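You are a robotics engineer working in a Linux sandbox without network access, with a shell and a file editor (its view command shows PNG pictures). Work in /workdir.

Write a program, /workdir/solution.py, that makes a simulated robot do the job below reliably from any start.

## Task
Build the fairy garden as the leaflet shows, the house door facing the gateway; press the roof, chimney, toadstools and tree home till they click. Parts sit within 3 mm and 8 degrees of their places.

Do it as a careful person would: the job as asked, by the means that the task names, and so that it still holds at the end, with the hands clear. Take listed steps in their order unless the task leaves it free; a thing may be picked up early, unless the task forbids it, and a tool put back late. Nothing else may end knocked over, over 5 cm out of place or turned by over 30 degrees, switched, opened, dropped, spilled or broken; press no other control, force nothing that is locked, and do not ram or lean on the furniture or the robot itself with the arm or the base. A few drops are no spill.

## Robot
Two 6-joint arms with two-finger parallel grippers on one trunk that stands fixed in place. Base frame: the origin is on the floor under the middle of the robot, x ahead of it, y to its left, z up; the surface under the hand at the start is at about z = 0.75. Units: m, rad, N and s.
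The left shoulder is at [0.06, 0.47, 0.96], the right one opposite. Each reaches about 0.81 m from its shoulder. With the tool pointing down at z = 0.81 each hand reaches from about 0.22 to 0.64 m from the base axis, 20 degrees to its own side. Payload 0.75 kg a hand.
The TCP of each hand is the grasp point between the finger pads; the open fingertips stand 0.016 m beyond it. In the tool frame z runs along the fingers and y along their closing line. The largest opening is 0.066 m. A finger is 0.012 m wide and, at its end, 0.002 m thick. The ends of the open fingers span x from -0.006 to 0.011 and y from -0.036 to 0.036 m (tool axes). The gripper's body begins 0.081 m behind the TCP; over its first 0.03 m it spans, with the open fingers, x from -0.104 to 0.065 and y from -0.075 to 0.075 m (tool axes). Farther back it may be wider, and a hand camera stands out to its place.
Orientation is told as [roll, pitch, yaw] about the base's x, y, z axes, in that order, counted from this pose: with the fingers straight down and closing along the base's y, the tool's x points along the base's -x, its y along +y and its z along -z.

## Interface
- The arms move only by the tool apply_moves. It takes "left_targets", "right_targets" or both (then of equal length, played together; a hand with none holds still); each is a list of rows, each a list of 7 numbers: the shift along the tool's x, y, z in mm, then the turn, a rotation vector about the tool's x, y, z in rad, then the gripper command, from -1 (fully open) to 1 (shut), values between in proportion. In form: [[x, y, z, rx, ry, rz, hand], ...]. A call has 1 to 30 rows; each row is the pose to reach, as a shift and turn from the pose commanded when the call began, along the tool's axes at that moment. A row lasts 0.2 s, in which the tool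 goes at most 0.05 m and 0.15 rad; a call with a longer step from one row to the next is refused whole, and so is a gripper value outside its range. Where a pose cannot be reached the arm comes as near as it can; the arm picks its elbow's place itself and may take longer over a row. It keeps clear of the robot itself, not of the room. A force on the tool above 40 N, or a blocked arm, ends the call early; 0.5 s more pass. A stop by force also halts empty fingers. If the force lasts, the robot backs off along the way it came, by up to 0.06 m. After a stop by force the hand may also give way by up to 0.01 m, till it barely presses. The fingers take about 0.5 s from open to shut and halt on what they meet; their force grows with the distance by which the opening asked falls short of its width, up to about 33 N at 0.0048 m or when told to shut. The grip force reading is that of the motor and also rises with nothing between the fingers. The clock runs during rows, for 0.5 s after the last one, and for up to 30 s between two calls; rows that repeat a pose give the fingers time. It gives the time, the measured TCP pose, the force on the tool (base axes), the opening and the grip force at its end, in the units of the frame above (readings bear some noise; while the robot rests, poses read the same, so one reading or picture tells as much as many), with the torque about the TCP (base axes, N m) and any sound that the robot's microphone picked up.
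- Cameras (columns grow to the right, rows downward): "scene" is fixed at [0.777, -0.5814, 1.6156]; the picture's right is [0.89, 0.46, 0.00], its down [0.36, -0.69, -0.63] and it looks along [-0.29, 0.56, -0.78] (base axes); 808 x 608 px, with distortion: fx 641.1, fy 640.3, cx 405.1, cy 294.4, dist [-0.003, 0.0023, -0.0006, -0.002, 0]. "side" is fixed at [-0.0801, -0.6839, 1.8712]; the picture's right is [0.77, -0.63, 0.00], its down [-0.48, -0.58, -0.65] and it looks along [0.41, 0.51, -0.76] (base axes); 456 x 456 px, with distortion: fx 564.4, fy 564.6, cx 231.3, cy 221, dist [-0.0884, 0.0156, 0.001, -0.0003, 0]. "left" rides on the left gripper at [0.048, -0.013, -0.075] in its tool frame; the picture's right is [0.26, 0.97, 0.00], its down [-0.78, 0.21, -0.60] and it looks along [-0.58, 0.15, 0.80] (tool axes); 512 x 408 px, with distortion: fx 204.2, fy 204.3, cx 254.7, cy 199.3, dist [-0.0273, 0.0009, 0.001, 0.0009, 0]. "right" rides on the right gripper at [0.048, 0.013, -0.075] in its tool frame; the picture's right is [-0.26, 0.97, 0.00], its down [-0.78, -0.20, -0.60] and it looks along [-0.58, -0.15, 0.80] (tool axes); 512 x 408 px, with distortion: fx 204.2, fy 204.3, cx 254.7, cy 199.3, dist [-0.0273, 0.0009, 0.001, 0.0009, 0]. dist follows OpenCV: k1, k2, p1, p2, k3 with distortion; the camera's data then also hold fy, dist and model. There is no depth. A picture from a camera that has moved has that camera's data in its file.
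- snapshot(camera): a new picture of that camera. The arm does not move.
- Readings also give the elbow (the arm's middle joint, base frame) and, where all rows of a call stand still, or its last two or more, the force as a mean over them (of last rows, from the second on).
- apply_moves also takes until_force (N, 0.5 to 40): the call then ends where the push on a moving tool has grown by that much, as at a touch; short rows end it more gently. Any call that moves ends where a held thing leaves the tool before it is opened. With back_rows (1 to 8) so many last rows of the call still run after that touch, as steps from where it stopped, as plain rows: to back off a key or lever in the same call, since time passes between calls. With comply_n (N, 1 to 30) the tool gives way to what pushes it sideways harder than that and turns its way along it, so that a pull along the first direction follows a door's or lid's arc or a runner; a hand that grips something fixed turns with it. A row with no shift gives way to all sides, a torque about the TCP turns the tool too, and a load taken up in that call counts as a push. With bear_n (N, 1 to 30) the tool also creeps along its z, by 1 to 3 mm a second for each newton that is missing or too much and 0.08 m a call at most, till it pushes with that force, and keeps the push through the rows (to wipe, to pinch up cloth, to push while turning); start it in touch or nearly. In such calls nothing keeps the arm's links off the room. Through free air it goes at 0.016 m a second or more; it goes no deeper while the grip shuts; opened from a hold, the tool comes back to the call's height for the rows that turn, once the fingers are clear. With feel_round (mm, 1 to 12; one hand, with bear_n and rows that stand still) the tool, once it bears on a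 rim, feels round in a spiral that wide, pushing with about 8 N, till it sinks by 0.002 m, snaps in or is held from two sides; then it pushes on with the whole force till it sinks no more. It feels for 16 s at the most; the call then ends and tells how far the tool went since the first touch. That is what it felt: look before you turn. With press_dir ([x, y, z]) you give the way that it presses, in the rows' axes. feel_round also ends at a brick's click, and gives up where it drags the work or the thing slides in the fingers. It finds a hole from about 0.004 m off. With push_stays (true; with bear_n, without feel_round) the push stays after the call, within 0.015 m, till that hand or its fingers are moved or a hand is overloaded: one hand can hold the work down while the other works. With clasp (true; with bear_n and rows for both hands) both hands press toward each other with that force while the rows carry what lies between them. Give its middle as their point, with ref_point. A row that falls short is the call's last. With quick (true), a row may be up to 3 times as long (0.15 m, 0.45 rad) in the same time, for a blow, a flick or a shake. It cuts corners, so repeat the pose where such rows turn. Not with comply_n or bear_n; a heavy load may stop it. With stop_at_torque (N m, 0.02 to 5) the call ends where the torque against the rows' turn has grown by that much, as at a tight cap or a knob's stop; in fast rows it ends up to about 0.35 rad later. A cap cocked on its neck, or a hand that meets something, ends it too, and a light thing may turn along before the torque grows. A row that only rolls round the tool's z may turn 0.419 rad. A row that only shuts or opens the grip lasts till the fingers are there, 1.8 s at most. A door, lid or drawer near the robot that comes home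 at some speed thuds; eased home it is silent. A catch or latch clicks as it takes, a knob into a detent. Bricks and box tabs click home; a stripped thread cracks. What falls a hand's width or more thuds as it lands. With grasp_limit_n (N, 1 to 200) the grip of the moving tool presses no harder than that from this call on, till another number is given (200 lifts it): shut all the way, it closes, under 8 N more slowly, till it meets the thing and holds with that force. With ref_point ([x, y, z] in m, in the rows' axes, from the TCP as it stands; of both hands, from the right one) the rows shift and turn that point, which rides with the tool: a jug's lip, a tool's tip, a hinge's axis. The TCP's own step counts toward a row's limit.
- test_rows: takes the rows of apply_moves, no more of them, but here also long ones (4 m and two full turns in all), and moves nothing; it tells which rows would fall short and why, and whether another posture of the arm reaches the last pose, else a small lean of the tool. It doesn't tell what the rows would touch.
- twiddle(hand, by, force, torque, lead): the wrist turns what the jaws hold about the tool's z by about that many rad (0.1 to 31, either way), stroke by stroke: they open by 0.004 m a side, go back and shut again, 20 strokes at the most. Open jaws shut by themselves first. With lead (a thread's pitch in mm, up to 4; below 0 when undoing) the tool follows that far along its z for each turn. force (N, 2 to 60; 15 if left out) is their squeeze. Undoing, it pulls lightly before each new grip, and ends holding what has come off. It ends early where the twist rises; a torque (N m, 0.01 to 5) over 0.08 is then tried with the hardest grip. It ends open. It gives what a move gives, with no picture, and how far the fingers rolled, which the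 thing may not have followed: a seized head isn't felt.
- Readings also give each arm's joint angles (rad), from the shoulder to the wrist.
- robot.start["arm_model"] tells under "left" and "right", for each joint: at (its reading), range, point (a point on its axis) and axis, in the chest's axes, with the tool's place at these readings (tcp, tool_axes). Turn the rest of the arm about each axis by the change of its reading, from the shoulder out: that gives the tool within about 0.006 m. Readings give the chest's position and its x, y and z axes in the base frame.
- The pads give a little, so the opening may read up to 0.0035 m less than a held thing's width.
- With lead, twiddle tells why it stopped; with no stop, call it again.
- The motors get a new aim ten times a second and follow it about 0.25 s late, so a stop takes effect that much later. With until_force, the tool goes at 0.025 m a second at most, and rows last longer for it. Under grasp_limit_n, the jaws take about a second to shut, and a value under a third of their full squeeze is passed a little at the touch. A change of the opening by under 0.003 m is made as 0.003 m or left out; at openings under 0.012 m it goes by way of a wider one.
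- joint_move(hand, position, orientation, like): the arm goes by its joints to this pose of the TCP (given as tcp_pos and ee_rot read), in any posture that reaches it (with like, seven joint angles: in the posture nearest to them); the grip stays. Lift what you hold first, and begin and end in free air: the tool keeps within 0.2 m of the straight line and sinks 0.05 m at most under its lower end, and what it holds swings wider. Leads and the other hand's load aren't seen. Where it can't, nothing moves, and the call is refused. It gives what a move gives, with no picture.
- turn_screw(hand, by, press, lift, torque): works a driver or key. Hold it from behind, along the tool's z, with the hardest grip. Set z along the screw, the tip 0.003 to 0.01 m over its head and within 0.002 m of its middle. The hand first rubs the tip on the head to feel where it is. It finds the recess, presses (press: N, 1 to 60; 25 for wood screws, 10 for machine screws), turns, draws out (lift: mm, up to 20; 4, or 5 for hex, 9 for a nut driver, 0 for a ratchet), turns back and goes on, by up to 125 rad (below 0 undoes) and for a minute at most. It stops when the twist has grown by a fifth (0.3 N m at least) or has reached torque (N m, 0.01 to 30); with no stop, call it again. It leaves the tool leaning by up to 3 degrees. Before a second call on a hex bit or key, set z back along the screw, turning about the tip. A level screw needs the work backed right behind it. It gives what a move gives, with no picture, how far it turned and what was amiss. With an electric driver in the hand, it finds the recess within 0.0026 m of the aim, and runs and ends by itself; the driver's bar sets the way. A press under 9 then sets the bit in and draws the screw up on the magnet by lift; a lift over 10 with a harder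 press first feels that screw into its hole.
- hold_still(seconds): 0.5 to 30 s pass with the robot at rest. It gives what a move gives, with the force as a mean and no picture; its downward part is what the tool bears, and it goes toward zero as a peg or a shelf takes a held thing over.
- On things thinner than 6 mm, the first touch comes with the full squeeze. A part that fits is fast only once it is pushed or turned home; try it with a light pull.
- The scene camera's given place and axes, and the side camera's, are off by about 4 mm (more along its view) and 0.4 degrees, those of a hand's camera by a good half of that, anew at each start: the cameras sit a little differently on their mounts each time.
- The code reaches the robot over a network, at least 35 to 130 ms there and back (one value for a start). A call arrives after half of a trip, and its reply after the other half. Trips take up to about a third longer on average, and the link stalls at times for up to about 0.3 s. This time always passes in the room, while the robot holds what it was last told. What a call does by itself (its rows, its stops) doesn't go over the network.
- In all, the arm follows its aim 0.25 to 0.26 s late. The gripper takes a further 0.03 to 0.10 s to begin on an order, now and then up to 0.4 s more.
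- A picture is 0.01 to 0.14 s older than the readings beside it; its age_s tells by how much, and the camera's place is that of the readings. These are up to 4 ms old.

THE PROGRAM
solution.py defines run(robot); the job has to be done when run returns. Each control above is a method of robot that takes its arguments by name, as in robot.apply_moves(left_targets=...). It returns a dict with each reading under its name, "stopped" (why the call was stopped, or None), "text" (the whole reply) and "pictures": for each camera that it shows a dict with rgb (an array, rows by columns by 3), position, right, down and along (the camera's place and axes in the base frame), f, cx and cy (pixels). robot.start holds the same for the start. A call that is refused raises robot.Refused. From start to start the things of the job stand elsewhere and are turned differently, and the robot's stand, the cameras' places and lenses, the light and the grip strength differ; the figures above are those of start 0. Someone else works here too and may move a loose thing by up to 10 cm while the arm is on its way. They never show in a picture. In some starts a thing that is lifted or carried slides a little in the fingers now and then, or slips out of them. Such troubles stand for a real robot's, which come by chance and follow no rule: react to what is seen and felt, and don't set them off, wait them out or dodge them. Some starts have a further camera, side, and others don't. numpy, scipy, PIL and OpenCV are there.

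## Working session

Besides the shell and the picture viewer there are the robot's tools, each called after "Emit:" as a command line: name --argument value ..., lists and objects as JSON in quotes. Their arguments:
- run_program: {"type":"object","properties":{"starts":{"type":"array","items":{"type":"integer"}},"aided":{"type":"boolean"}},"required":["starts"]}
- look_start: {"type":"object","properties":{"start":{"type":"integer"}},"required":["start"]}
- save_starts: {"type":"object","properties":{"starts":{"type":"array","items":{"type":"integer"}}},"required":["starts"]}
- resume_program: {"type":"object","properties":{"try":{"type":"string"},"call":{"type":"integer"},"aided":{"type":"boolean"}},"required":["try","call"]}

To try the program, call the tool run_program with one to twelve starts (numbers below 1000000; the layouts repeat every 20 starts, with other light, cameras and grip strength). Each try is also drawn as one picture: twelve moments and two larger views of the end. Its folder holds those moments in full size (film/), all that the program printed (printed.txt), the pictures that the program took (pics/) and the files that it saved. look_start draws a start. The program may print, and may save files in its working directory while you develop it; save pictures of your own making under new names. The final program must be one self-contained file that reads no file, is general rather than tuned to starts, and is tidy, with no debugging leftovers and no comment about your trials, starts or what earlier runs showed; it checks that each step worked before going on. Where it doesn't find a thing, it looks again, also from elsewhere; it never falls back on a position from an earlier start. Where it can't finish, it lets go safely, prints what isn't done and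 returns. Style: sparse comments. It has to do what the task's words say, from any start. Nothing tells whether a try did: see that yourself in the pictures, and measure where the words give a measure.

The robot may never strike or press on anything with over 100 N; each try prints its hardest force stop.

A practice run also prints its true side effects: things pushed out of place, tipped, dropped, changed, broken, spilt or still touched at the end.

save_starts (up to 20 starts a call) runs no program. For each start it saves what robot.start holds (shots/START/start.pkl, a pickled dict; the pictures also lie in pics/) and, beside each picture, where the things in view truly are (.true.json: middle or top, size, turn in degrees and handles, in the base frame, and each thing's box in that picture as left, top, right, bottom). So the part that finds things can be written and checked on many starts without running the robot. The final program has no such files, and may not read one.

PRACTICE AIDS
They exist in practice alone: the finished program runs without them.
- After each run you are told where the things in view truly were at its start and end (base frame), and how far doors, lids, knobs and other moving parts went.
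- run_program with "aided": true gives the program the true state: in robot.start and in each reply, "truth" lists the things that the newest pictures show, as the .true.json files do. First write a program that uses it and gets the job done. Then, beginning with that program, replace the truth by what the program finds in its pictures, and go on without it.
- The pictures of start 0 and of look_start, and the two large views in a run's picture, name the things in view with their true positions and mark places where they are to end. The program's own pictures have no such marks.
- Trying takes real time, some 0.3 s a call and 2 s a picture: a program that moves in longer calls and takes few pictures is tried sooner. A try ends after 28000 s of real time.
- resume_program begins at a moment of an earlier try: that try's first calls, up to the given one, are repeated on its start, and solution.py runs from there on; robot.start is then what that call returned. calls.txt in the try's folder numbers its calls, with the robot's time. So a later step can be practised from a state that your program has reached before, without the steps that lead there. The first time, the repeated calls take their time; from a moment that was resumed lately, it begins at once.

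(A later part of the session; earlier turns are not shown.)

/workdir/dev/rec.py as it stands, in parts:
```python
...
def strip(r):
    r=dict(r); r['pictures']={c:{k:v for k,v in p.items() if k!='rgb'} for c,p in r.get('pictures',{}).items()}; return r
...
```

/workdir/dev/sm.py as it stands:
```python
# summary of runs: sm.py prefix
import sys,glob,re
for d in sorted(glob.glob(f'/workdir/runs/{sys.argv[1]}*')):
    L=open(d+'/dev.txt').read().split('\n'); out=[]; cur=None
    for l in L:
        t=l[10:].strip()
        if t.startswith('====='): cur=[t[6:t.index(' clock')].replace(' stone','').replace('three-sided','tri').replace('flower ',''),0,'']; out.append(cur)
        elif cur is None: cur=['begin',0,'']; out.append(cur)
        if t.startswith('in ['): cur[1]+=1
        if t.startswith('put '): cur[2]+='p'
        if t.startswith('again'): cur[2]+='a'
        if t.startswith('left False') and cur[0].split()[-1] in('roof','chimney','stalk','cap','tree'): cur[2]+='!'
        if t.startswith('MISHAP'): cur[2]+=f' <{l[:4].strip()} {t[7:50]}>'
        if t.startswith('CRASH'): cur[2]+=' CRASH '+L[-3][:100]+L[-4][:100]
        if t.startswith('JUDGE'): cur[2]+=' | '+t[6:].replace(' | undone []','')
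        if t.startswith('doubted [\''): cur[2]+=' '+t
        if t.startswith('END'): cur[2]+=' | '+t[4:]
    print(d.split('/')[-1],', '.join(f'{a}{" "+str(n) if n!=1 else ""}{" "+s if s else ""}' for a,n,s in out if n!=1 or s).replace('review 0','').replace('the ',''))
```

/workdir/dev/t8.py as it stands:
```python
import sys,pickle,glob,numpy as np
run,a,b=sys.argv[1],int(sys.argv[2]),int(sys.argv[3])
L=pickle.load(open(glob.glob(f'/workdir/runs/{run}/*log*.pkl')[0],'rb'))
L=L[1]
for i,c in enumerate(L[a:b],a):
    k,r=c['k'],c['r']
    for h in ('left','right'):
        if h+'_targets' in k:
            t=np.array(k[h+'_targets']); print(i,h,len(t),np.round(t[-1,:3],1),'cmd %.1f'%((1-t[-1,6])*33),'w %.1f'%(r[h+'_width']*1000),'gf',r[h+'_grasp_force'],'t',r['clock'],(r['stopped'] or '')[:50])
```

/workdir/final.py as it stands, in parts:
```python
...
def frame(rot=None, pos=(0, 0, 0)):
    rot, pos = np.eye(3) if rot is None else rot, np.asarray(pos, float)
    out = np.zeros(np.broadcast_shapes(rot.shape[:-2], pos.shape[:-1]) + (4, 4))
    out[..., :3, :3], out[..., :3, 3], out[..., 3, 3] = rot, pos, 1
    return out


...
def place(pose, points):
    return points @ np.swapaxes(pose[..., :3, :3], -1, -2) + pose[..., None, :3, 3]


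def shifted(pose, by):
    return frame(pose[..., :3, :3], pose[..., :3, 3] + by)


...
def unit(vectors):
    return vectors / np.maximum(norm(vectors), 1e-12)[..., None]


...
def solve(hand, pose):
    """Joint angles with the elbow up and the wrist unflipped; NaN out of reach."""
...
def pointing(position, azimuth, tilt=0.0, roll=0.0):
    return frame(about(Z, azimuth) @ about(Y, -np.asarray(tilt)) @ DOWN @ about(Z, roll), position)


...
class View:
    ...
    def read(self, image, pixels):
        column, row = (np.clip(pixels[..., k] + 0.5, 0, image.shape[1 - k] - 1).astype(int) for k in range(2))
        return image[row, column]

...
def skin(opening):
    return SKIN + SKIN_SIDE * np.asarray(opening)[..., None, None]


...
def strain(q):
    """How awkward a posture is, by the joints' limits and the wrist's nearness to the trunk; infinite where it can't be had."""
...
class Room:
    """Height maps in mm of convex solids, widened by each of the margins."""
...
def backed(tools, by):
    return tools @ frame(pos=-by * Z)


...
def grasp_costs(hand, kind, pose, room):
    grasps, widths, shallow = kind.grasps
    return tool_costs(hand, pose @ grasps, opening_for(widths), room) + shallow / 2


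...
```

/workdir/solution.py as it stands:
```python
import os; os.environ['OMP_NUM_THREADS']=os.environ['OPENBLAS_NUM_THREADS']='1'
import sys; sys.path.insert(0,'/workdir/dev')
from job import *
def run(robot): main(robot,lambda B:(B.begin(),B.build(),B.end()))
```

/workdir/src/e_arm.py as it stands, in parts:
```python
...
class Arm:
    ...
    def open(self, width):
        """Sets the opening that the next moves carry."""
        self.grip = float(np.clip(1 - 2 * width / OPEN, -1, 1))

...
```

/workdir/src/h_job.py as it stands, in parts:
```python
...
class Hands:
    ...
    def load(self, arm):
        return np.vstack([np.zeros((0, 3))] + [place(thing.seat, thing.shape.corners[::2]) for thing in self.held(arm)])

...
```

Emit:
run_program --starts '[79,82,83,84,85,86,87,88]' --aided true

```text
start 79: the program ran to its end; ended at 1468 s after 1042 calls; force stops 0; side effects: none; picture: runs/032_start79/film.png
truly, at the start (base frame, m): garden saucer middle [0.545, 0.09, 0.767], turned -90.0 degrees; pot house middle [0.287, -0.289, 0.777], turned -25.0 degrees; round stepping stone middle [0.639, -0.179, 0.758], turned 17.0 degrees; square stepping stone middle [0.576, -0.174, 0.758], turned 131.0 degrees; three-sided stepping stone middle [0.393, -0.086, 0.758], turned 45.0 degrees; little flower pot middle [0.563, -0.228, 0.769], turned 116.0 degrees; fence panel middle [0.43, 0.434, 0.78], turned -88.0 degrees; fence panel middle [0.475, 0.436, 0.78], turned -88.0 degrees; fence panel middle [0.52, 0.437, 0.78], turned -88.0 degrees; garden gateway middle [0.565, 0.439, 0.798], turned -88.0 degrees; house roof middle [0.46, -0.15, 0.768], turned -8.0 degrees; chimney middle [0.704, 0.176, 0.756], turned -13.0 degrees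; tall stalk middle [0.364, 0.109, 0.757], turned 148.0 degrees; red toadstool cap middle [0.287, 0.002, 0.76], turned -11.0 degrees; short stalk middle [0.375, 0.018, 0.757], turned -47.0 degrees; orange toadstool cap middle [0.464, -0.077, 0.759], turned -147.0 degrees
truly, at the end (base frame, m): garden saucer middle [0.351, 0.013, 0.767], turned -92.0 degrees; pot house middle [0.411, 0.035, 0.798], turned -87.0 degrees; round stepping stone middle [0.354, 0.038, 0.779], turned 0.0 degrees; square stepping stone middle [0.317, 0.036, 0.779], turned 88.0 degrees; three-sided stepping stone middle [0.283, 0.012, 0.779], turned 147.0 degrees; little flower pot middle [0.322, -0.03, 0.79], turned 54.0 degrees; fence panel middle [0.273, -0.051, 0.79], turned -50.0 degrees; fence panel middle [0.325, -0.084, 0.79], turned -15.0 degrees; fence panel middle [0.286, 0.091, 0.79], turned -141.0 degrees; garden gateway middle [0.254, 0.015, 0.808], turned -92.0 degrees; house roof middle [0.411, 0.035, 0.837], turned 57.0 degrees; chimney middle [0.411, 0.035, 0.861], turned 107.0 degrees; tall stalk middle [0.419, -0.032, 0.799], turned 177.0 degrees; red toadstool cap middle [0.419, -0.032, 0.83], turned -132.0 degrees; short stalk middle [0.38, -0.07, 0.79], turned 57.0 degrees; orange toadstool cap middle [0.38, -0.07, 0.811], turned 61.0 degrees

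start 82: the program ran to its end; ended at 1252 s after 879 calls; force stops 0; side effects: none; picture: runs/032_start82/film.png
truly, at the start (base frame, m): garden saucer middle [0.545, 0.04, 0.767], turned -90.0 degrees; pot house middle [0.39, -0.376, 0.777], turned 60.0 degrees; round stepping stone middle [0.403, -0.165, 0.758], turned -168.0 degrees; square stepping stone middle [0.471, -0.336, 0.758], turned -114.0 degrees; three-sided stepping stone middle [0.374, -0.112, 0.758], turned 67.0 degrees; little flower pot middle [0.632, -0.289, 0.769], turned -145.0 degrees; fence panel middle [0.45, 0.34, 0.78], turned -90.0 degrees; fence panel middle [0.495, 0.34, 0.78], turned -90.0 degrees; fence panel middle [0.54, 0.34, 0.78], turned -90.0 degrees; garden gateway middle [0.585, 0.34, 0.798], turned -90.0 degrees; house roof middle [0.613, -0.146, 0.771], turned 2.0 degrees; chimney middle [0.638, 0.206, 0.756], turned -124.0 degrees; tall stalk middle [0.379, 0.17, 0.757], turned 103.0 degrees; red toadstool cap middle [0.435, -0.239, 0.76], turned -95.0 degrees; short stalk middle [0.592, 0.416, 0.757], turned 179.0 degrees; orange toadstool cap middle [0.492, -0.217, 0.759], turned 163.0 degrees
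truly, at the end (base frame, m): garden saucer middle [0.355, 0.058, 0.767], turned -87.0 degrees; pot house middle [0.411, 0.086, 0.798], turned -81.0 degrees; round stepping stone middle [0.355, 0.083, 0.779], turned 151.0 degrees; square stepping stone middle [0.32, 0.078, 0.779], turned 93.0 degrees; three-sided stepping stone middle [0.287, 0.051, 0.779], turned 152.0 degrees; little flower pot middle [0.33, 0.011, 0.79], turned 172.0 degrees; fence panel middle [0.283, -0.013, 0.79], turned -45.0 degrees; fence panel middle [0.337, -0.041, 0.79], turned -10.0 degrees; fence panel middle [0.283, 0.129, 0.79], turned -135.0 degrees; garden gateway middle [0.258, 0.051, 0.808], turned -87.0 degrees; house roof middle [0.411, 0.086, 0.837], turned 104.0 degrees; chimney middle [0.411, 0.086, 0.861], turned 98.0 degrees; tall stalk middle [0.427, 0.02, 0.799], turned -166.0 degrees; red toadstool cap middle [0.427, 0.02, 0.83], turned 11.0 degrees; short stalk middle [0.391, -0.022, 0.79], turned -148.0 degrees; orange toadstool cap middle [0.391, -0.022, 0.811], turned 75.0 degrees

start 83: the program ran to its end; ended at 1298 s after 917 calls; force stops 0; side effects: none; picture: runs/032_start83/film.png
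truly, at the start (base frame, m): garden saucer middle [0.422, 0.027, 0.767], turned 179.0 degrees; pot house middle [0.635, -0.353, 0.777], turned -107.0 degrees; round stepping stone middle [0.451, -0.4, 0.758], turned -108.0 degrees; square stepping stone middle [0.692, -0.265, 0.758], turned -166.0 degrees; three-sided stepping stone middle [0.582, -0.115, 0.758], turned -72.0 degrees; little flower pot middle [0.422, -0.145, 0.769], turned -88.0 degrees; fence panel middle [0.443, 0.366, 0.78], turned -92.0 degrees; fence panel middle [0.488, 0.364, 0.78], turned -92.0 degrees; fence panel middle [0.533, 0.363, 0.78], turned -92.0 degrees; garden gateway middle [0.578, 0.362, 0.798], turned -92.0 degrees; house roof middle [0.451, -0.262, 0.768], turned -73.0 degrees; chimney middle [0.384, 0.378, 0.756], turned -92.0 degrees; tall stalk middle [0.685, 0.312, 0.757], turned -143.0 degrees; red toadstool cap middle [0.334, -0.158, 0.76], turned 133.0 degrees; short stalk middle [0.646, 0.059, 0.757], turned 121.0 degrees; orange toadstool cap middle [0.336, -0.234, 0.759], turned 90.0 degrees
truly, at the end (base frame, m): garden saucer middle [0.355, 0.015, 0.767], turned 177.0 degrees; pot house middle [0.377, -0.045, 0.798], turned -177.0 degrees; round stepping stone middle [0.38, 0.011, 0.779], turned 23.0 degrees; square stepping stone middle [0.378, 0.047, 0.779], turned -93.0 degrees; three-sided stepping stone middle [0.354, 0.083, 0.779], turned 56.0 degrees; little flower pot middle [0.312, 0.044, 0.79], turned -121.0 degrees; fence panel middle [0.291, 0.093, 0.79], turned -141.0 degrees; fence panel middle [0.258, 0.043, 0.79], turned -107.0 degrees; fence panel middle [0.434, 0.078, 0.79], turned -51.0 degrees; garden gateway middle [0.358, 0.112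, 0.808], turned 177.0 degrees; house roof middle [0.377, -0.045, 0.837], turned 139.0 degrees; chimney middle [0.377, -0.045, 0.861], turned 47.0 degrees; tall stalk middle [0.31, -0.053, 0.799], turned 102.0 degrees; red toadstool cap middle [0.31, -0.053, 0.83], turned 174.0 degrees; short stalk middle [0.272, -0.013, 0.79], turned 86.0 degrees; orange toadstool cap middle [0.272, -0.013, 0.811], turned 101.0 degrees

start 84: the program ran to its end; ended at 1514 s after 1015 calls; force stops 0; side effects: none; picture: runs/032_start84/film.png
truly, at the start (base frame, m): garden saucer middle [0.578, 0.046, 0.767], turned -91.0 degrees; pot house middle [0.592, -0.295, 0.777], turned 40.0 degrees; round stepping stone middle [0.481, -0.398, 0.758], turned -4.0 degrees; square stepping stone middle [0.58, -0.384, 0.758], turned -108.0 degrees; three-sided stepping stone middle [0.414, -0.181, 0.758], turned 111.0 degrees; little flower pot middle [0.543, -0.143, 0.769], turned 106.0 degrees; fence panel middle [0.368, 0.349, 0.78], turned -96.0 degrees; fence panel middle [0.413, 0.344, 0.78], turned -96.0 degrees; fence panel middle [0.458, 0.339, 0.78], turned -96.0 degrees; garden gateway middle [0.502, 0.335, 0.798], turned -96.0 degrees; house roof middle [0.359, -0.05, 0.768], turned 178.0 degrees; chimney middle [0.367, 0.091, 0.756], turned 105.0 degrees; tall stalk middle [0.7, 0.31, 0.757], turned -26.0 degrees; red toadstool cap middle [0.313, -0.197, 0.76], turned -154.0 degrees; short stalk middle [0.34, 0.419, 0.757], turned 99.0 degrees; orange toadstool cap middle [0.469, -0.19, 0.759], turned 37.0 degrees
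truly, at the end (base frame, m): garden saucer middle [0.357, 0.019, 0.767], turned -91.0 degrees; pot house middle [0.416, 0.043, 0.798], turned -85.0 degrees; round stepping stone middle [0.359, 0.044, 0.779], turned 115.0 degrees; square stepping stone middle [0.323, 0.041, 0.779], turned -2.0 degrees; three-sided stepping stone middle [0.289, 0.024, 0.779], turned 30.0 degrees; little flower pot middle [0.329, -0.027, 0.79], turned 76.0 degrees; fence panel middle [0.28, -0.047, 0.79], turned -49.0 degrees; fence panel middle [0.332, -0.079, 0.79], turned -14.0 degrees; fence panel middle [0.291, 0.095, 0.79], turned -139.0 degrees; garden gateway middle [0.26, 0.018, 0.808], turned -91.0 degrees; house roof middle [0.416, 0.043, 0.837], turned 134.0 degrees; chimney middle [0.416, 0.043, 0.861], turned 32.0 degrees; tall stalk middle [0.426, -0.025, 0.799], turned 178.0 degrees; red toadstool cap middle [0.426, -0.025, 0.83], turned 131.0 degrees; short stalk middle [0.387, -0.064, 0.79], turned 150.0 degrees; orange toadstool cap middle [0.387, -0.064, 0.811], turned 6.0 degrees

start 85: the program ran to its end; ended at 1487 s after 973 calls; force stops 0; side effects: none; picture: runs/032_start85/film.png
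truly, at the start (base frame, m): garden saucer middle [0.545, 0.09, 0.767], turned -90.0 degrees; pot house middle [0.715, -0.307, 0.777], turned -48.0 degrees; round stepping stone middle [0.383, -0.226, 0.758], turned -165.0 degrees; square stepping stone middle [0.492, -0.107, 0.758], turned -6.0 degrees; three-sided stepping stone middle [0.512, -0.238, 0.758], turned 20.0 degrees; little flower pot middle [0.584, -0.175, 0.769], turned -87.0 degrees; fence panel middle [0.424, 0.398, 0.78], turned -79.0 degrees; fence panel middle [0.468, 0.407, 0.78], turned -79.0 degrees; fence panel middle [0.513, 0.415, 0.78], turned -79.0 degrees; garden gateway middle [0.557, 0.423, 0.798], turned -79.0 degrees; house roof middle [0.662, -0.2, 0.768], turned -161.0 degrees; chimney middle [0.392, 0.459, 0.757], turned 124.0 degrees; tall stalk middle [0.368, 0.023, 0.757], turned 55.0 degrees; red toadstool cap middle [0.554, -0.103, 0.76], turned -68.0 degrees; short stalk middle [0.486, 0.242, 0.757], turned 146.0 degrees; orange toadstool cap middle [0.423, -0.131, 0.759], turned -52.0 degrees
truly, at the end (base frame, m): garden saucer middle [0.357, 0.016, 0.767], turned -92.0 degrees; pot house middle [0.417, 0.039, 0.798], turned -88.0 degrees; round stepping stone middle [0.36, 0.04, 0.779], turned 131.0 degrees; square stepping stone middle [0.325, 0.039, 0.779], turned -92.0 degrees; three-sided stepping stone middle [0.295, 0.018, 0.779], turned -92.0 degrees; little flower pot middle [0.329, -0.029, 0.79], turned -119.0 degrees; fence panel middle [0.279, -0.049, 0.79], turned -50.0 degrees; fence panel middle [0.33, -0.082, 0.79], turned -15.0 degrees; fence panel middle [0.292, 0.093, 0.79], turned -140.0 degrees; garden gateway middle [0.26, 0.018, 0.808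], turned -92.0 degrees; house roof middle [0.417, 0.039, 0.837], turned -173.0 degrees; chimney middle [0.417, 0.039, 0.861], turned 8.0 degrees; tall stalk middle [0.425, -0.029, 0.799], turned -91.0 degrees; red toadstool cap middle [0.425, -0.029, 0.83], turned -54.0 degrees; short stalk middle [0.386, -0.068, 0.79], turned -31.0 degrees; orange toadstool cap middle [0.386, -0.068, 0.811], turned -145.0 degrees

start 86: the program ran to its end; ended at 1261 s after 875 calls; force stops 0; side effects: none; picture: runs/032_start86/film.png
truly, at the start (base frame, m): garden saucer middle [0.541, 0.053, 0.767], turned -92.0 degrees; pot house middle [0.621, -0.237, 0.777], turned -85.0 degrees; round stepping stone middle [0.735, -0.29, 0.758], turned 21.0 degrees; square stepping stone middle [0.426, -0.228, 0.758], turned 105.0 degrees; three-sided stepping stone middle [0.397, -0.137, 0.758], turned -64.0 degrees; little flower pot middle [0.334, -0.068, 0.769], turned -14.0 degrees; fence panel middle [0.392, 0.347, 0.78], turned -88.0 degrees; fence panel middle [0.437, 0.348, 0.78], turned -88.0 degrees; fence panel middle [0.482, 0.35, 0.78], turned -88.0 degrees; garden gateway middle [0.527, 0.351, 0.798], turned -88.0 degrees; house roof middle [0.648, -0.131, 0.773], turned 135.0 degrees; chimney middle [0.691, 0.277, 0.756], turned -68.0 degrees; tall stalk middle [0.5, 0.435, 0.757], turned -34.0 degrees; red toadstool cap middle [0.411, -0.321, 0.76], turned 135.0 degrees; short stalk middle [0.345, 0.084, 0.757], turned -33.0 degrees; orange toadstool cap middle [0.515, -0.26, 0.759], turned 77.0 degrees
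truly, at the end (base frame, m): garden saucer middle [0.35, 0.016, 0.767], turned -91.0 degrees; pot house middle [0.407, 0.039, 0.798], turned -84.0 degrees; round stepping stone middle [0.352, 0.041, 0.779], turned 110.0 degrees; square stepping stone middle [0.317, 0.039, 0.779], turned 89.0 degrees; three-sided stepping stone middle [0.282, 0.021, 0.779], turned 29.0 degrees; little flower pot middle [0.321, -0.029, 0.79], turned -44.0 degrees; fence panel middle [0.273, -0.049, 0.79], turned -49.0 degrees; fence panel middle [0.324, -0.081, 0.79], turned -15.0 degrees; fence panel middle [0.284, 0.092, 0.79], turned -139.0 degrees; garden gateway middle [0.252, 0.016, 0.808], turned -91.0 degrees; house roof middle [0.407, 0.039, 0.837], turned 59.0 degrees; chimney middle [0.407, 0.039, 0.861], turned 48.0 degrees; tall stalk middle [0.419, -0.028, 0.799], turned -160.0 degrees; red toadstool cap middle [0.419, -0.028, 0.83], turned -105.0 degrees; short stalk middle [0.38, -0.067, 0.79], turned 178.0 degrees; orange toadstool cap middle [0.38, -0.067, 0.811], turned 1.0 degrees

start 87: the program ran to its end; ended at 1237 s after 825 calls; force stops 0; side effects: none; picture: runs/032_start87/film.png
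truly, at the start (base frame, m): garden saucer middle [0.556, 0.056, 0.767], turned -91.0 degrees; pot house middle [0.73, -0.238, 0.777], turned -10.0 degrees; round stepping stone middle [0.343, -0.174, 0.758], turned -155.0 degrees; square stepping stone middle [0.427, -0.115, 0.758], turned -125.0 degrees; three-sided stepping stone middle [0.341, -0.024, 0.758], turned -78.0 degrees; little flower pot middle [0.273, -0.043, 0.769], turned 77.0 degrees; fence panel middle [0.468, 0.336, 0.78], turned -93.0 degrees; fence panel middle [0.513, 0.334, 0.78], turned -93.0 degrees; fence panel middle [0.558, 0.331, 0.78], turned -93.0 degrees; garden gateway middle [0.603, 0.329, 0.798], turned -93.0 degrees; house roof middle [0.537, -0.226, 0.777], turned -60.0 degrees; chimney middle [0.469, 0.433, 0.756], turned 54.0 degrees; tall stalk middle [0.343, 0.144, 0.757], turned -73.0 degrees; red toadstool cap middle [0.338, -0.297, 0.76], turned -15.0 degrees; short stalk middle [0.376, 0.25, 0.757], turned -174.0 degrees; orange toadstool cap middle [0.641, -0.282, 0.759], turned 38.0 degrees
truly, at the end (base frame, m): garden saucer middle [0.352, 0.04, 0.767], turned -95.0 degrees; pot house middle [0.413, 0.06, 0.798], turned -89.0 degrees; round stepping stone middle [0.356, 0.065, 0.779], turned 140.0 degrees; square stepping stone middle [0.32, 0.064, 0.779], turned 85.0 degrees; three-sided stepping stone middle [0.284, 0.049, 0.779], turned 26.0 degrees; little flower pot middle [0.322, -0.003, 0.79], turned -2.0 degrees; fence panel middle [0.272, -0.021, 0.79], turned -52.0 degrees; fence panel middle [0.322, -0.057, 0.79], turned -18.0 degrees; fence panel middle [0.291, 0.12, 0.79], turned -143.0 degrees; garden gateway middle [0.256, 0.046, 0.808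], turned -95.0 degrees; house roof middle [0.413, 0.06, 0.837], turned 45.0 degrees; chimney middle [0.413, 0.06, 0.861], turned -165.0 degrees; tall stalk middle [0.419, -0.008, 0.799], turned -149.0 degrees; red toadstool cap middle [0.419, -0.008, 0.83], turned 99.0 degrees; short stalk middle [0.378, -0.044, 0.79], turned 160.0 degrees; orange toadstool cap middle [0.378, -0.044, 0.811], turned 109.0 degrees

start 88: the program ran to its end; ended at 1282 s after 911 calls; force stops 0; side effects: none; picture: runs/032_start88/film.png
truly, at the start (base frame, m): garden saucer middle [0.545, 0.09, 0.767], turned -90.0 degrees; pot house middle [0.567, -0.245, 0.777], turned 136.0 degrees; round stepping stone middle [0.353, -0.082, 0.758], turned -157.0 degrees; square stepping stone middle [0.463, -0.314, 0.758], turned -70.0 degrees; three-sided stepping stone middle [0.451, -0.104, 0.758], turned 13.0 degrees; little flower pot middle [0.344, -0.156, 0.769], turned -83.0 degrees; fence panel middle [0.49, 0.39, 0.78], turned -93.0 degrees; fence panel middle [0.535, 0.388, 0.78], turned -93.0 degrees; fence panel middle [0.58, 0.385, 0.78], turned -93.0 degrees; garden gateway middle [0.625, 0.383, 0.798], turned -93.0 degrees; house roof middle [0.545, -0.116, 0.768], turned -101.0 degrees; chimney middle [0.397, 0.086, 0.756], turned 112.0 degrees; tall stalk middle [0.394, 0.154, 0.757], turned -41.0 degrees; red toadstool cap middle [0.433, -0.242, 0.76], turned 40.0 degrees; short stalk middle [0.424, 0.253, 0.757], turned 2.0 degrees; orange toadstool cap middle [0.679, -0.301, 0.759], turned -139.0 degrees
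truly, at the end (base frame, m): garden saucer middle [0.342, 0.026, 0.767], turned -93.0 degrees; pot house middle [0.402, 0.048, 0.798], turned -88.0 degrees; round stepping stone middle [0.345, 0.051, 0.779], turned -156.0 degrees; square stepping stone middle [0.309, 0.05, 0.779], turned 87.0 degrees; three-sided stepping stone middle [0.28, 0.028, 0.779], turned -93.0 degrees; little flower pot middle [0.313, -0.018, 0.79], turned -85.0 degrees; fence panel middle [0.263, -0.038, 0.79], turned 130.0 degrees; fence panel middle [0.314, -0.071, 0.79], turned -16.0 degrees; fence panel middle [0.278, 0.104, 0.79], turned -141.0 degrees; garden gateway middle [0.245, 0.029, 0.808], turned -93.0 degrees; house roof middle [0.402, 0.048, 0.837], turned -112.0 degrees; chimney middle [0.402, 0.048, 0.861], turned -135.0 degrees; tall stalk middle [0.41, -0.019, 0.799], turned -153.0 degrees; red toadstool cap middle [0.41, -0.019, 0.83], turned 112.0 degrees; short stalk middle [0.37, -0.058, 0.79], turned -180.0 degrees; orange toadstool cap middle [0.37, -0.058, 0.811], turned -158.0 degrees
```

```bash
cd /workdir && python dev/sm.py 032 | cut -c1-420; grep -h "heard pop" runs/032*/dev.txt | wc -l; grep -h " stays " runs/03[12]*/dev.txt | awk '{print $4}' | sort -n | head -8 | tr '\n' ' '
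```

```text
032_start79 begin 0 ppppp, chimney p, tall stalk 3, short stalk 6, tree 2 p, fence 1 2, fence 3 2,   | OK | clock 1468.00 cpu 142 MB 322
032_start82 begin 0 p, square 2, chimney p, short stalk p, red cap 4, fence 1 2,   | OK | clock 1251.50 cpu 107 MB 414
032_start83 begin 0, house 2, chimney p, tall stalk 2 p, short stalk pp, tree 3, fence 3 2,   | OK | clock 1297.70 cpu 155 MB 322
032_start84 begin 0 pp, house p, roof !!, tall stalk 2, short stalk  <489 short stalk isn't between fingers>p, red cap 2, fence 2  <782 stopped in row 8 (left hand): held thin>p,   | OK | clock 1513.60 cpu 223 MB 421
032_start85 begin 0 p, square 2, tri p, house 2, short stalk p <499 stopped in row 7 (left hand): held thin>p, red cap 2, tree  <755 tree has turned in fingers>p, gateway a,   | OK | clock 1487.20 cpu 176 MB 323
032_start86 begin 0 pp, square 3, short stalk p, red cap 2, orange cap 2, fence 3 2,   | OK | clock 1260.80 cpu 123 MB 324
032_start87 begin 0 ppp, house p,   | OK | clock 1237.20 cpu 105 MB 324
032_start88 begin 0 ppp, round 4 aa, roof !!, tree 2, gateway 2,   | OK | clock 1281.90 cpu 141 MB 323
1
0.66 0.68 0.68 0.69 0.69 0.70 0.72 0.73 
```

```bash
cd /workdir && for d in runs/028_start65 runs/028_start79 runs/031_start66 runs/031_start73 runs/031_start75 runs/031_start82 runs/032_start79 runs/032_start82 runs/032_start83 runs/032_start85 runs/032_start88; do echo $d $(stat -c '%y' $d/solution.py $d/dev.txt $d/film.png | cut -c12-19) $(ls -tr --time-style=+%T -l $d/state* | sed -n '1p;$p' | awk '{print $6}'); done; stat -c '%y' final.py dev/t8.py
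```

```text
runs/028_start65 20:22:36 20:55:48 00:00:00 20:29:15 20:53:54
runs/028_start79 20:23:50 20:58:25 00:00:00 20:31:56 20:55:58
runs/031_start66 22:35:58 00:15:10 00:00:00 22:43:08 23:34:01
runs/031_start73 22:36:00 23:10:53 00:00:00 22:43:51 23:10:09
runs/031_start75 22:36:00 23:15:43 00:00:00 22:41:46 23:13:32
runs/031_start82 22:36:25 22:43:20 00:00:00
runs/032_start79 00:26:08 01:10:48 00:00:00 00:34:17 01:09:52
runs/032_start82 00:25:44 01:02:59 00:00:00 00:30:40 01:02:22
runs/032_start83 00:26:12 01:04:55 00:00:00 00:30:33 01:04:14
runs/032_start85 00:26:09 01:10:37 00:00:00 00:31:53 01:09:42
runs/032_start88 00:26:08 01:04:41 00:00:00 00:32:36 01:03:56
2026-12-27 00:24:12.481705403 +0000
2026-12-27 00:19:49.633671540 +0000
ls: cannot access 'runs/031_start82/state*': No such file or directory
```

```bash
cd /workdir && for r in 84 88; do echo $r; sed -n '/===== roof/,/===== chimney/p' runs/032_start$r/dev.txt | grep "pick\|press\|heard\|left [TF]\| in \[\| at " | cut -c1-150; done; echo; awk '$1>=768 && $1<=860' runs/032_start84/dev.txt | grep "MISHAP\|pick\|put\|direct\|via\|rummage\|found" | cut -c1-150
```

```text
84
 329 p72  pick roof right tilt 20.48 off [-0.6 -0.4 1.4 -1.3 6.8 -9.7] width 57.00 58.00
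 343 p76    at [0.0 0.0] [-0.0 -0.1 2.1 -3.2 10.6 4.2] | true-est [0.5 -0.5 0.3] yaw -135 tilt 1 z 76.0
 346 p76    in [0.8 1.2 1.4 1.2 7.4 5.1] [0.9 0.9 1.5]
 347 p76    press 8 0.46 [-0.7 -0.3 12.6] 0
 348 p76    press 11 0.51 [-2.1 -2.7 16.0] 0
 349 p76    press 14 1.13 [-0.9 1.0 18.4] 0
 350 p76    press 17 4.90 [0.5 1.4 18.0] 0
 355 p78    left False 0.91 [0.9 0.3 1.4 8.9 -5.1 -11.9] | true-est [-0.0 0.6 1.7] yaw -135 tilt 0 z 69.0
 358 p79    left False 0.90 [0.8 0.3 1.5 2.7 4.2 -5.2] | true-est [-0.0 0.6 1.7] yaw -135 tilt 0 z 69.0
 366 p79    press 8 0.27 [-0.3 -0.6 13.2] 0
 367 p79    press 12 0.32 [0.2 -1.6 16.9] 0
 368 p79     # heard snap
 368 p79    press 16 1.23 [1.9 -2.7 21.0] 1
 372 p80    left True 0.89 [0.4 0.4 1.2 4.4 -1.5 -1.7] | true-est [-0.0 0.6 0.7] yaw -135 tilt 0 z 68.0
88
 394 p85  pick roof right tilt 20.46 off [-0.7 2.4 1.3 -0.1 7.8 -4.2] width 56.60 58.00
 406 p89    at [0.0 0.0] [0.0 -1.2 0.4 -16.2 16.1 4.0] | true-est [-0.5 -0.6 0.2] yaw -21 tilt 1 z 74.0
 409 p89    in [1.1 1.4 1.7 -5.9 10.9 6.3] [0.9 0.9 2.8]
 410 p89    press 8 0.37 [0.1 1.7 13.2] 0
 411 p89    press 11 0.32 [2.3 3.4 15.0] 0
 412 p89    press 14 0.51 [0.2 1.8 15.9] 0
 413 p89    press 17 2.98 [-1.1 0.6 17.9] 0
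 414 p89    press 20 5.49 [4.7 8.7 20.9] 0
 419 p91    left False 0.82 [0.8 -0.5 1.1 11.3 -0.3 8.1] | true-est [0.9 0.8 1.7] yaw -19 tilt 0 z 69.0
 422 p92    left False 0.87 [0.5 -0.1 1.9 3.1 -4.4 1.3] | true-est [0.9 0.8 1.7] yaw -19 tilt 0 z 69.0
 430 p92    press 8 0.31 [1.0 -1.5 15.6] 0
 431 p92    press 12 0.07 [-0.5 0.6 17.5] 0
 432 p92     # heard snap
 432 p92    press 16 1.25 [0.4 -1.2 21.2] 1
 436 p93    left True 0.86 [0.3 0.2 0.8 4.8 -3.2 -3.2] | true-est [-0.1 0.8 0.7] yaw -19 tilt 0 z 68.0

 779 p154 pick fence 2 left tilt 19.85 off [-0.4 -1.3 0.8 2.6 -2.0 -2.4] width 4.20 5.60
 782 p155 MISHAP stopped in row 8 (left hand): the held thing left the tool; the commanded pose is now the measured one
 795 p159 rummage fence 2 1.58 [431.2 329.9 774.4] 90.58 1.57 [431.2 329.9 774.4] 90.56 1.57 [431.2 329.9 774.4] 90.62
 803 p163 rummage fence 2 1.48 [431.4 329.8 773.3] 91.37 1.45 [431.4 329.7 773.4] 91.46 1.45 [431.5 329.7 773.4] 91.00
 811 p167 rummage fence 2 1.46 [431.5 329.8 773.0] 90.95 1.46 [431.5 329.9 773.0] 89.91 1.46 [431.2 329.7 773.4] 91.54
 811 p167 direct fence 2 left 110.37 left 0.8 0.2 right inf 0.0
 811 p167   via left 40.37 33.79 [270.0 -161.9 752.9]
 831 p172 rummage fence 2 1.45 [421.2 330.6 774.1] 90.80 1.45 [421.1 330.6 774.2] 90.76 1.44 [421.3 330.7 773.8] 91.29
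 831 p172 direct fence 2 left 95.81 left 0.2 0.2 right inf 0.0
 831 p172   via left 39.88 33.30 [270.0 -161.9 752.9]
 850 p177 rummage fence 2 1.47 [414.0 331.3 775.1] 89.20 1.45 [414.4 330.9 773.3] 89.18 1.45 [414.3 330.9 773.6] 89.40
 850 p177 direct fence 2 left 84.92 left 0.3 0.2 right inf 0.0
 850 p177   via left 40.22 33.65 [270.0 -161.9 752.9]
```

```bash
cd /workdir && awk '$1>=851 && $1<=945' runs/032_start84/dev.txt | grep "MISHAP\|pick\|put\|direct\|via\|rake\|in hand\|regain\|====" | cut -c1-140; python - <<'E'
import pickle,numpy as np,glob
# every slip so far: what fell, from where, how it ended
for f in sorted(glob.glob('/workdir/runs/02[4-9]*/log.pkl')+glob.glob('/workdir/runs/03*/log.pkl')):
    s,L=pickle.load(open(f,'rb')); D=open(f.replace('log.pkl','dev.txt')).read().split('\n')
    for i,c in enumerate(L):
        if 'held thing' in (c['r'].get('stopped') or ''):
            h='left' if 'left_targets' in c['k'] else 'right'
            if len(c['k'][h+'_targets'])>1:
                p=[l for l in D if ' pick ' in l and l[:4].strip().isdigit() and int(l[:4])<=i+1]
                print(f[14:25],i,p[-1][10:32] if p else '',c['r']['stopped'][11:18],len(c['k'][h+'_targets']),c['r'][h+'_tcp_pos'],c['r'][h+'_width'],c['r'].get('heard'))
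E
```

```text
 869 p182 direct fence 2 left 77.48 left 0.2 0.2 right inf 0.0
 869 p182   via left 11.89 5.31 [270.0 -161.9 752.9]
 882 p183 pick fence 2 left tilt 34.01 off [-3.2 -0.6 0.4 -2.3 -9.1 3.0] width 48.80 48.60
 889 p183 put fence 2 [0.9 -1.2 -0.3 -6.0 8.1 -4.1] [-2.0 4.7 3.1]
 895 p184 direct fence 2 right 4.81 left 1.7 0.2 right 0.7 0.0
 908 p185 pick fence 2 right tilt 36.76 off [-0.7 -1.0 0.4 -2.0 -4.5 1.4] width 48.80 48.60
 914 p187   in hand 0.81 [0.3 -0.1 0.6 -5.2 26.0 1.1] [0.0 0.0 0.0]
 920 p189   in hand 0.81 [-1.1 -0.5 -0.1 -4.3 17.5 0.5] [0.0 0.0 0.0]
 932 p191 ===== fence 3 clock 1391.90 cpu 205
 932 p191 direct fence 3 left 0.00 left 0.0 0.0 right inf 0.1
 945 p192 pick fence 3 left tilt 0.29 off [-0.3 -0.4 1.9 3.2 -1.7 6.8] width 4.20 5.60
025_start61 375 pick tall stalk left t row 16  23 [0.3526, 0.1834, 0.8434] 0.0 None
027_start67 269 pick house right tilt  row 6 ( 6 [0.7298, -0.2335, 0.8178] 0.0 None
027_start67 325 pick house right tilt  row 9 ( 16 [0.5964, -0.296, 0.8433] 0.0 None
028_start66 857 pick fence 2 left tilt row 6 ( 27 [0.4475, 0.3179, 0.953] 0.0 thud
028_start73 980 pick fence 3 left tilt row 20  20 [0.3222, 0.1143, 0.8366] 0.0 None
028_start75 71 pick tree left tilt 2. row 6 ( 6 [0.3538, 0.079, 0.7933] 0.0 None
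031_start66 845 pick tree left tilt 21 row 11  27 [0.3203, 0.2759, 0.8414] 0.0 None
031_start66 1009 pick fence 2 left tilt row 5 ( 26 [0.4426, 0.3331, 0.9544] 0.0 None
031_start66 1064 pick fence 2 left tilt row 7 ( 10 [0.2801, 0.2433, 0.8311] 0.0 thud
031_start66 1744 pick fence 2 left tilt row 5 ( 5 [0.2756, 0.2354, 0.7733] 0.0 None
032_start84 781 pick fence 2 left tilt row 8 ( 27 [0.4424, 0.2712, 0.9592] 0.0 thud
032_start85 498 pick short stalk left  row 7 ( 30 [0.346, 0.2336, 0.9775] 0.0 thud
```

```bash
cd /workdir && sed -n 1,233p src/g_find.py | sed -n '/^class Survey/,/^def find_saucer/p'
```

```text
class Survey:
    """Some views, and a chart of the colours on the table, and on the supports that stand on it, put together from them."""

    def __init__(self, views, others=(), height=0.01, supports=()):
        self.views = [without_print(view, others) for view in views]
        self.tints, self.floor, total, weights = {}, FLOOR, 0, 1e-4
        if supports:
            tops = Room([place(pose, shape.solids[0]) for shape, pose in supports]).sunk(FLOOR)
            self.floor = FLOOR + tops[..., :1] * MM * Z
        for view in self.views:
            clear = bare(view, others)
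            self.tints[view] = tinted(view, clear & bare(view, supports) if supports else clear)
            pixels = view.project(self.floor + height * Z)
            clear = view.read(cv2.resize(np.float32(clear), view.image.shape[1::-1]) > 0.5, pixels)
            weight = (sharpness(view, FLOOR) * unglared(view, pixels)) ** 4 * view.inside(pixels) * clear
            total, weights = total + view.read(self.tints[view], pixels) * weight[..., None], weights + weight
        self.chart = (total / weights[..., None]).astype(np.float32)

    def best(self, spot, radius, others, count=1):
        """The views that show the spot best."""
        points = spot + lathe((radius, 0.005), (radius / 2, 0.02), sides=8)

        def worth(view):
            pixels = view.project(points)
            shown = (view.inside(pixels) & ~screened(view.eye, points, view.screens)) * (1 - 0.5 * screened(view.eye, points, others))
            return shown.mean() ** 3 * sharpness(view, spot) * unglared(view, pixels).mean()

        return sorted(self.views, key=worth, reverse=True)[:count]

    def evidence(self, colours, others):
        evidence = likeness(self.chart, colours)
        for shape, pose in others:
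            hull = cv2.convexHull(np.int32((place(pose, shape.corners) - FLOOR[0, 0])[:, 1::-1] / CELL + 0.5).copy())
            cv2.fillConvexPoly(evidence, hull, 0)
            cv2.polylines(evidence, [hull], True, 0, 2)
        return evidence

    def rectangles(self, colours, size, others, count, askew=np.pi / 2):
        """Poses of the rectangles of this size that the colours fill best."""
        evidence, yaws, scores = np.minimum(self.evidence(colours, others), 0.3), np.arange(-askew, askew, 0.05), []
        cells = shifts(CELL * 98, CELL).reshape(197, 197, 3)
        for rot in about(Z, yaws):
            beyond = (np.abs(cells @ rot)[..., :2] - np.array(size) / 2).max(-1)
            inner, ring = beyond < 0, np.abs(beyond - 0.022) < 0.01
            scores.append(cv2.filter2D(evidence, -1, inner / inner.sum() - ring / ring.sum()))
        return [frame(about(Z, yaws[np.argmax(scores, 0)[cell]]), FLOOR[cell]) for cell in peaks(np.max(scores, 0), count, 0.05)]

    def clutter(self, others):
        """Boxes round the large things that aren't part of the kit."""
        mask = np.uint8(self.evidence([WOOD, GLOSSY_WOOD, BROWN, GREY, PINK], others) > 0.5)
        for operation, radius in ((cv2.MORPH_CLOSE, 0.012), (cv2.MORPH_OPEN, 0.042), (cv2.MORPH_DILATE, 0.006)):
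            mask = cv2.morphologyEx(mask, operation, np.uint8(disc(radius) > 0))
        outlines = (cv2.boxPoints(cv2.minAreaRect(contour))[:, ::-1] * CELL + FLOOR[0, 0, :2]
                    for contour in cv2.findContours(mask, cv2.RETR_EXTERNAL, cv2.CHAIN_APPROX_NONE)[0])
        return [Shape([np.vstack([level(outline / MM, 0), level(outline / MM, 110)])]) for outline in outlines]

    def rate(self, kind, pose, view, others, reach):
        """The pose fitted to one view, and how well it explains it; what is hidden there counts for little."""
        shape, paints = kind.shape, [likeness(self.tints[view], kind.colours)]
        basis = spread((0.002, 0.002, 0.001), (0.02, 0.02, 0.1 if kind.period(pose) else 0), shape.middle @ pose[:3, :3].T)
        fit = track(shape, scan(shape, [pose], [view], others, shifts(reach, 0.002), paints)[0][1], basis, [view], others)
        score = scan(shape, [fit.pose], [view], others, shifts(0.001, 0.001), paints)[0][0]
        shown = min(1, fit.count / max(1, len(shape.outline(place(inverse(pose), view.eye)[0], 2 / view.focal[0], shape.detail)[0])))
        return fit.pose, shown * (score + fit.score) + (1 - shown) * 0.5

    def blobs(self, kind, others, count):
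        """Spots where the kind's colours stand out, and how much of them there is round about."""
        thick, reach = np.sort(np.ptp(kind.shape.corners, axis=0))[1] / 2, kind.shape.radius + 0.008
        evidence = self.evidence(kind.colours, others)
        inner, near, far = (cv2.filter2D(evidence, -1, disc(radius)) for radius in (thick, reach, reach + 0.012))
        share = (reach / (reach + 0.012)) ** 2
        around = (far - share * near) / (1 - share)
        score = (inner - 1.5 * around) * (FLOOR[..., 1] > -0.52)
        return [(self.floor[cell], around[cell]) for cell in peaks(score, count, max(0.025, 1.2 * thick))]

    def find(self, kind, others, count=5, askew=False, also=()):
        """For a few spots, the best pose there of a part of this kind, at rest or else askew, with its rating; best first."""
        shape, found = kind.shape, []
        step, moves = min(0.26, 0.006 / shape.radius), shifts(min(shape.radius * 0.7, 0.03), 0.002)
        for spot, around in self.blobs(kind, others, count) + [(self.floor[norm(FLOOR - spot) == norm(FLOOR - spot).min()][0], 0)
                                                               for spot in also]:
            views, options = self.best(spot, shape.radius, others, 2 + askew), []
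            paints = [likeness(self.tints[views[0]], kind.colours)]
            first, *scans = (scan(shape, yawed(spot, rest, step, kind.period(rest) or step), views[:1], others, moves, paints)
                             for rest in kind.rests + (kind.postures if askew else []))
            for _, pose in first[:3] + sorted((each[0] for each in scans), key=lambda option: -option[0])[:6]:
                if askew:
                    pose = seek(shape, pose, spread(4 * MM, 0.13, pose[:3, :3] @ shape.middle), views, others).pose
                rated = [self.rate(kind, pose, view, others, 0.008 * (view is not views[0] or askew)) for view in views]
                pose = pose if askew else rated[0][0]
                sunk = max((other.depth(place(inverse(at) @ pose, shape.corners)).max() for other, at in others), default=0)
                upset = abs(pose[2, 2] - kind.rests[0][2, 2]) > 0.5 and not askew
                rating = np.average([rating for _, rating in rated], weights=(2, 1, 1)[:len(rated)])
                options.append((rating - np.clip(sunk / MM - 5, 0, 10) / 10 - 0.2 * upset - max(around - 0.05, 0), pose))
            found.append(max(options, key=lambda option: option[0]))
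        return sorted(found, key=lambda option: -option[0])


def find_saucer(views, garden):
```

```bash
cd /workdir && export OMP_NUM_THREADS=1 && cat dev/src.py | head -20; cat > dev/t9.py <<'E'
from src import *
np.set_printoptions(precision=2,suppress=True,linewidth=160)
room=Room([]); g,w,c=POT.grasps
for d in (0.72,0.73,0.74,0.745,0.75,0.76):
    pose=frame(pos=[*(SHOULDER['right'][:2]+d*unit(np.array([0.702,0.248]))),TABLE])
    T=pose@g; q=solve('right',T); s=[strain(solve('right',x)) for x in (T,backed(T,BACK),shifted(T,0.025*Z))]
    cost=grasp_costs('right',POT,pose,room); k=np.unravel_index(np.argmin(np.where(np.isfinite(s[0]),s[0],np.inf)),cost.shape)
    print(d,cost.min().round(2),[int(np.isfinite(x).sum()) for x in s],int(np.isfinite(np.max(s,0)).sum()),q[k],np.degrees(np.arccos(-T[k][2,2])))
# planar: the least shoulder angle by tilt at 0.745
for tilt in range(35,75,5):
    for roll in (0,np.pi):
        t=pointing(SHOULDER['right']*[1,1,0]+[0.745,0,0.774],0,np.radians(tilt),roll)@frame(pos=(-PAD,0,5*MM-TIP)); print(tilt,roll>0,solve('right',t),(place(t,skin(0.045))[:,2].min()-TABLE).round(3),end=' | ')
    print()
s,L=load('028_start76'); print([(j['range']) for j in s['arm_model']['right']['joints']] if 'joints' in s['arm_model']['right'] else s['arm_model']['right'].keys())
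E
python dev/t9.py 2>&1 | tail -18 || true
```

```text
import glob,sys,pickle,os,time
def source(upto='z'): return ''.join(open(f).read() for f in sorted(glob.glob('/workdir/src/[a-z]_*.py')) if os.path.basename(f)[0]<=upto)
for _f in sorted(glob.glob('/workdir/src/[a-z]_*.py')): exec(compile(open(_f).read(),_f,'exec'))
np.set_printoptions(precision=2,suppress=True,linewidth=200)
def load(n): return pickle.load(open(f'/workdir/runs/{n}/log.pkl','rb'))
def save(n,im,k=1):
    im=np.clip(im,0,255).astype(np.uint8)
    if k!=1: im=cv2.resize(im,None,fx=k,fy=k,interpolation=cv2.INTER_CUBIC)
    cv2.imwrite(f'/workdir/v/{n}.png',im[...,::-1])
def grid(ims,n):
    ims=list(ims)
    while len(ims)%n: ims.append(ims[0]*0)
    return np.vstack([np.hstack(ims[i:i+n]) for i in range(0,len(ims),n)])
def overlay(view,items,size=400,half=None,at=None,text='',others=(),flip=True,gain=True,dots=True):
    out=[view.outline(s,p,others,s.detail)[0] for s,p in items]; A=np.vstack(out) if out else np.zeros((0,2))
    if at is None: at=(A.min(0)+A.max(0))/2 if len(A) else np.array(view.image.shape[1::-1])/2
    if half is None: half=max(16,np.abs(A-at).max()*1.25) if len(A) else 250
    k=size/(2*half)*(-1 if flip else 1); M=np.array([[k,0,size/2-k*at[0]],[0,k,size/2-k*at[1]]])
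    im=cv2.warpAffine(view.image,M,(size,size),flags=cv2.INTER_CUBIC)
    if gain: im=np.clip(im/np.percentile(im,99).clip(20),0,1)**0.8*255
0.72 1.63 [63, 149, 88] 58 [ 0.2   1.16  0.91  1.38  0.51 -1.67] 59.99999999999999
0.73 2.09 [28, 120, 71] 23 [ 0.44  1.17  0.85 -1.06  0.41 -1.85] 54.99999999999999
0.74 31.07 [7, 100, 39] 1 [ 0.36  1.19  0.74 -0.22  0.35  0.27] 50.0
0.745 inf [0, 83, 27] 0 [0.28  nan  nan  nan  nan  nan] 125.00000000000001
0.75 inf [0, 75, 7] 0 [0.28  nan  nan  nan  nan  nan] 125.00000000000001
0.76 inf [0, 53, 0] 0 [0.28  nan  nan  nan  nan  nan] 125.00000000000001
35 False [ 0. nan nan nan nan nan] 0.016 | 35 True [ 0. nan nan nan nan nan] 0.017 | 
40 False [ 0. nan nan nan nan nan] 0.016 | 40 True [ 0. nan nan nan nan nan] 0.017 | 
45 False [0.   1.29 0.48 0.   0.58 0.  ] 0.016 | 45 True [0.   1.26 0.55 0.   0.54 3.14] 0.009 | 
50 False [0.   1.22 0.68 0.   0.37 0.  ] 0.016 | 50 True [0.   1.21 0.72 0.   0.34 3.14] -0.005 | 
55 False [0.   1.18 0.8  0.   0.19 0.  ] 0.016 | 55 True [0.   1.18 0.83 0.   0.17 3.14] -0.018 | 
60 False [0.   1.17 0.89 0.   0.04 0.  ] 0.009 | 60 True [0.   1.17 0.9  0.   0.02 3.14] -0.031 | 
65 False [0.   1.17 0.94 3.14 0.11 3.14] -0.0 | 65 True [ 0.    1.18  0.95  3.14  0.13 -0.  ] -0.044 | 
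70 False [0.   1.19 0.98 3.14 0.25 3.14] -0.009 | 70 True [ 0.    1.19  0.98  3.14  0.26 -0.  ] -0.056 | 
dict_keys(['at', 'range', 'point', 'axis', 'slides', 'tcp', 'tool_axes'])
```

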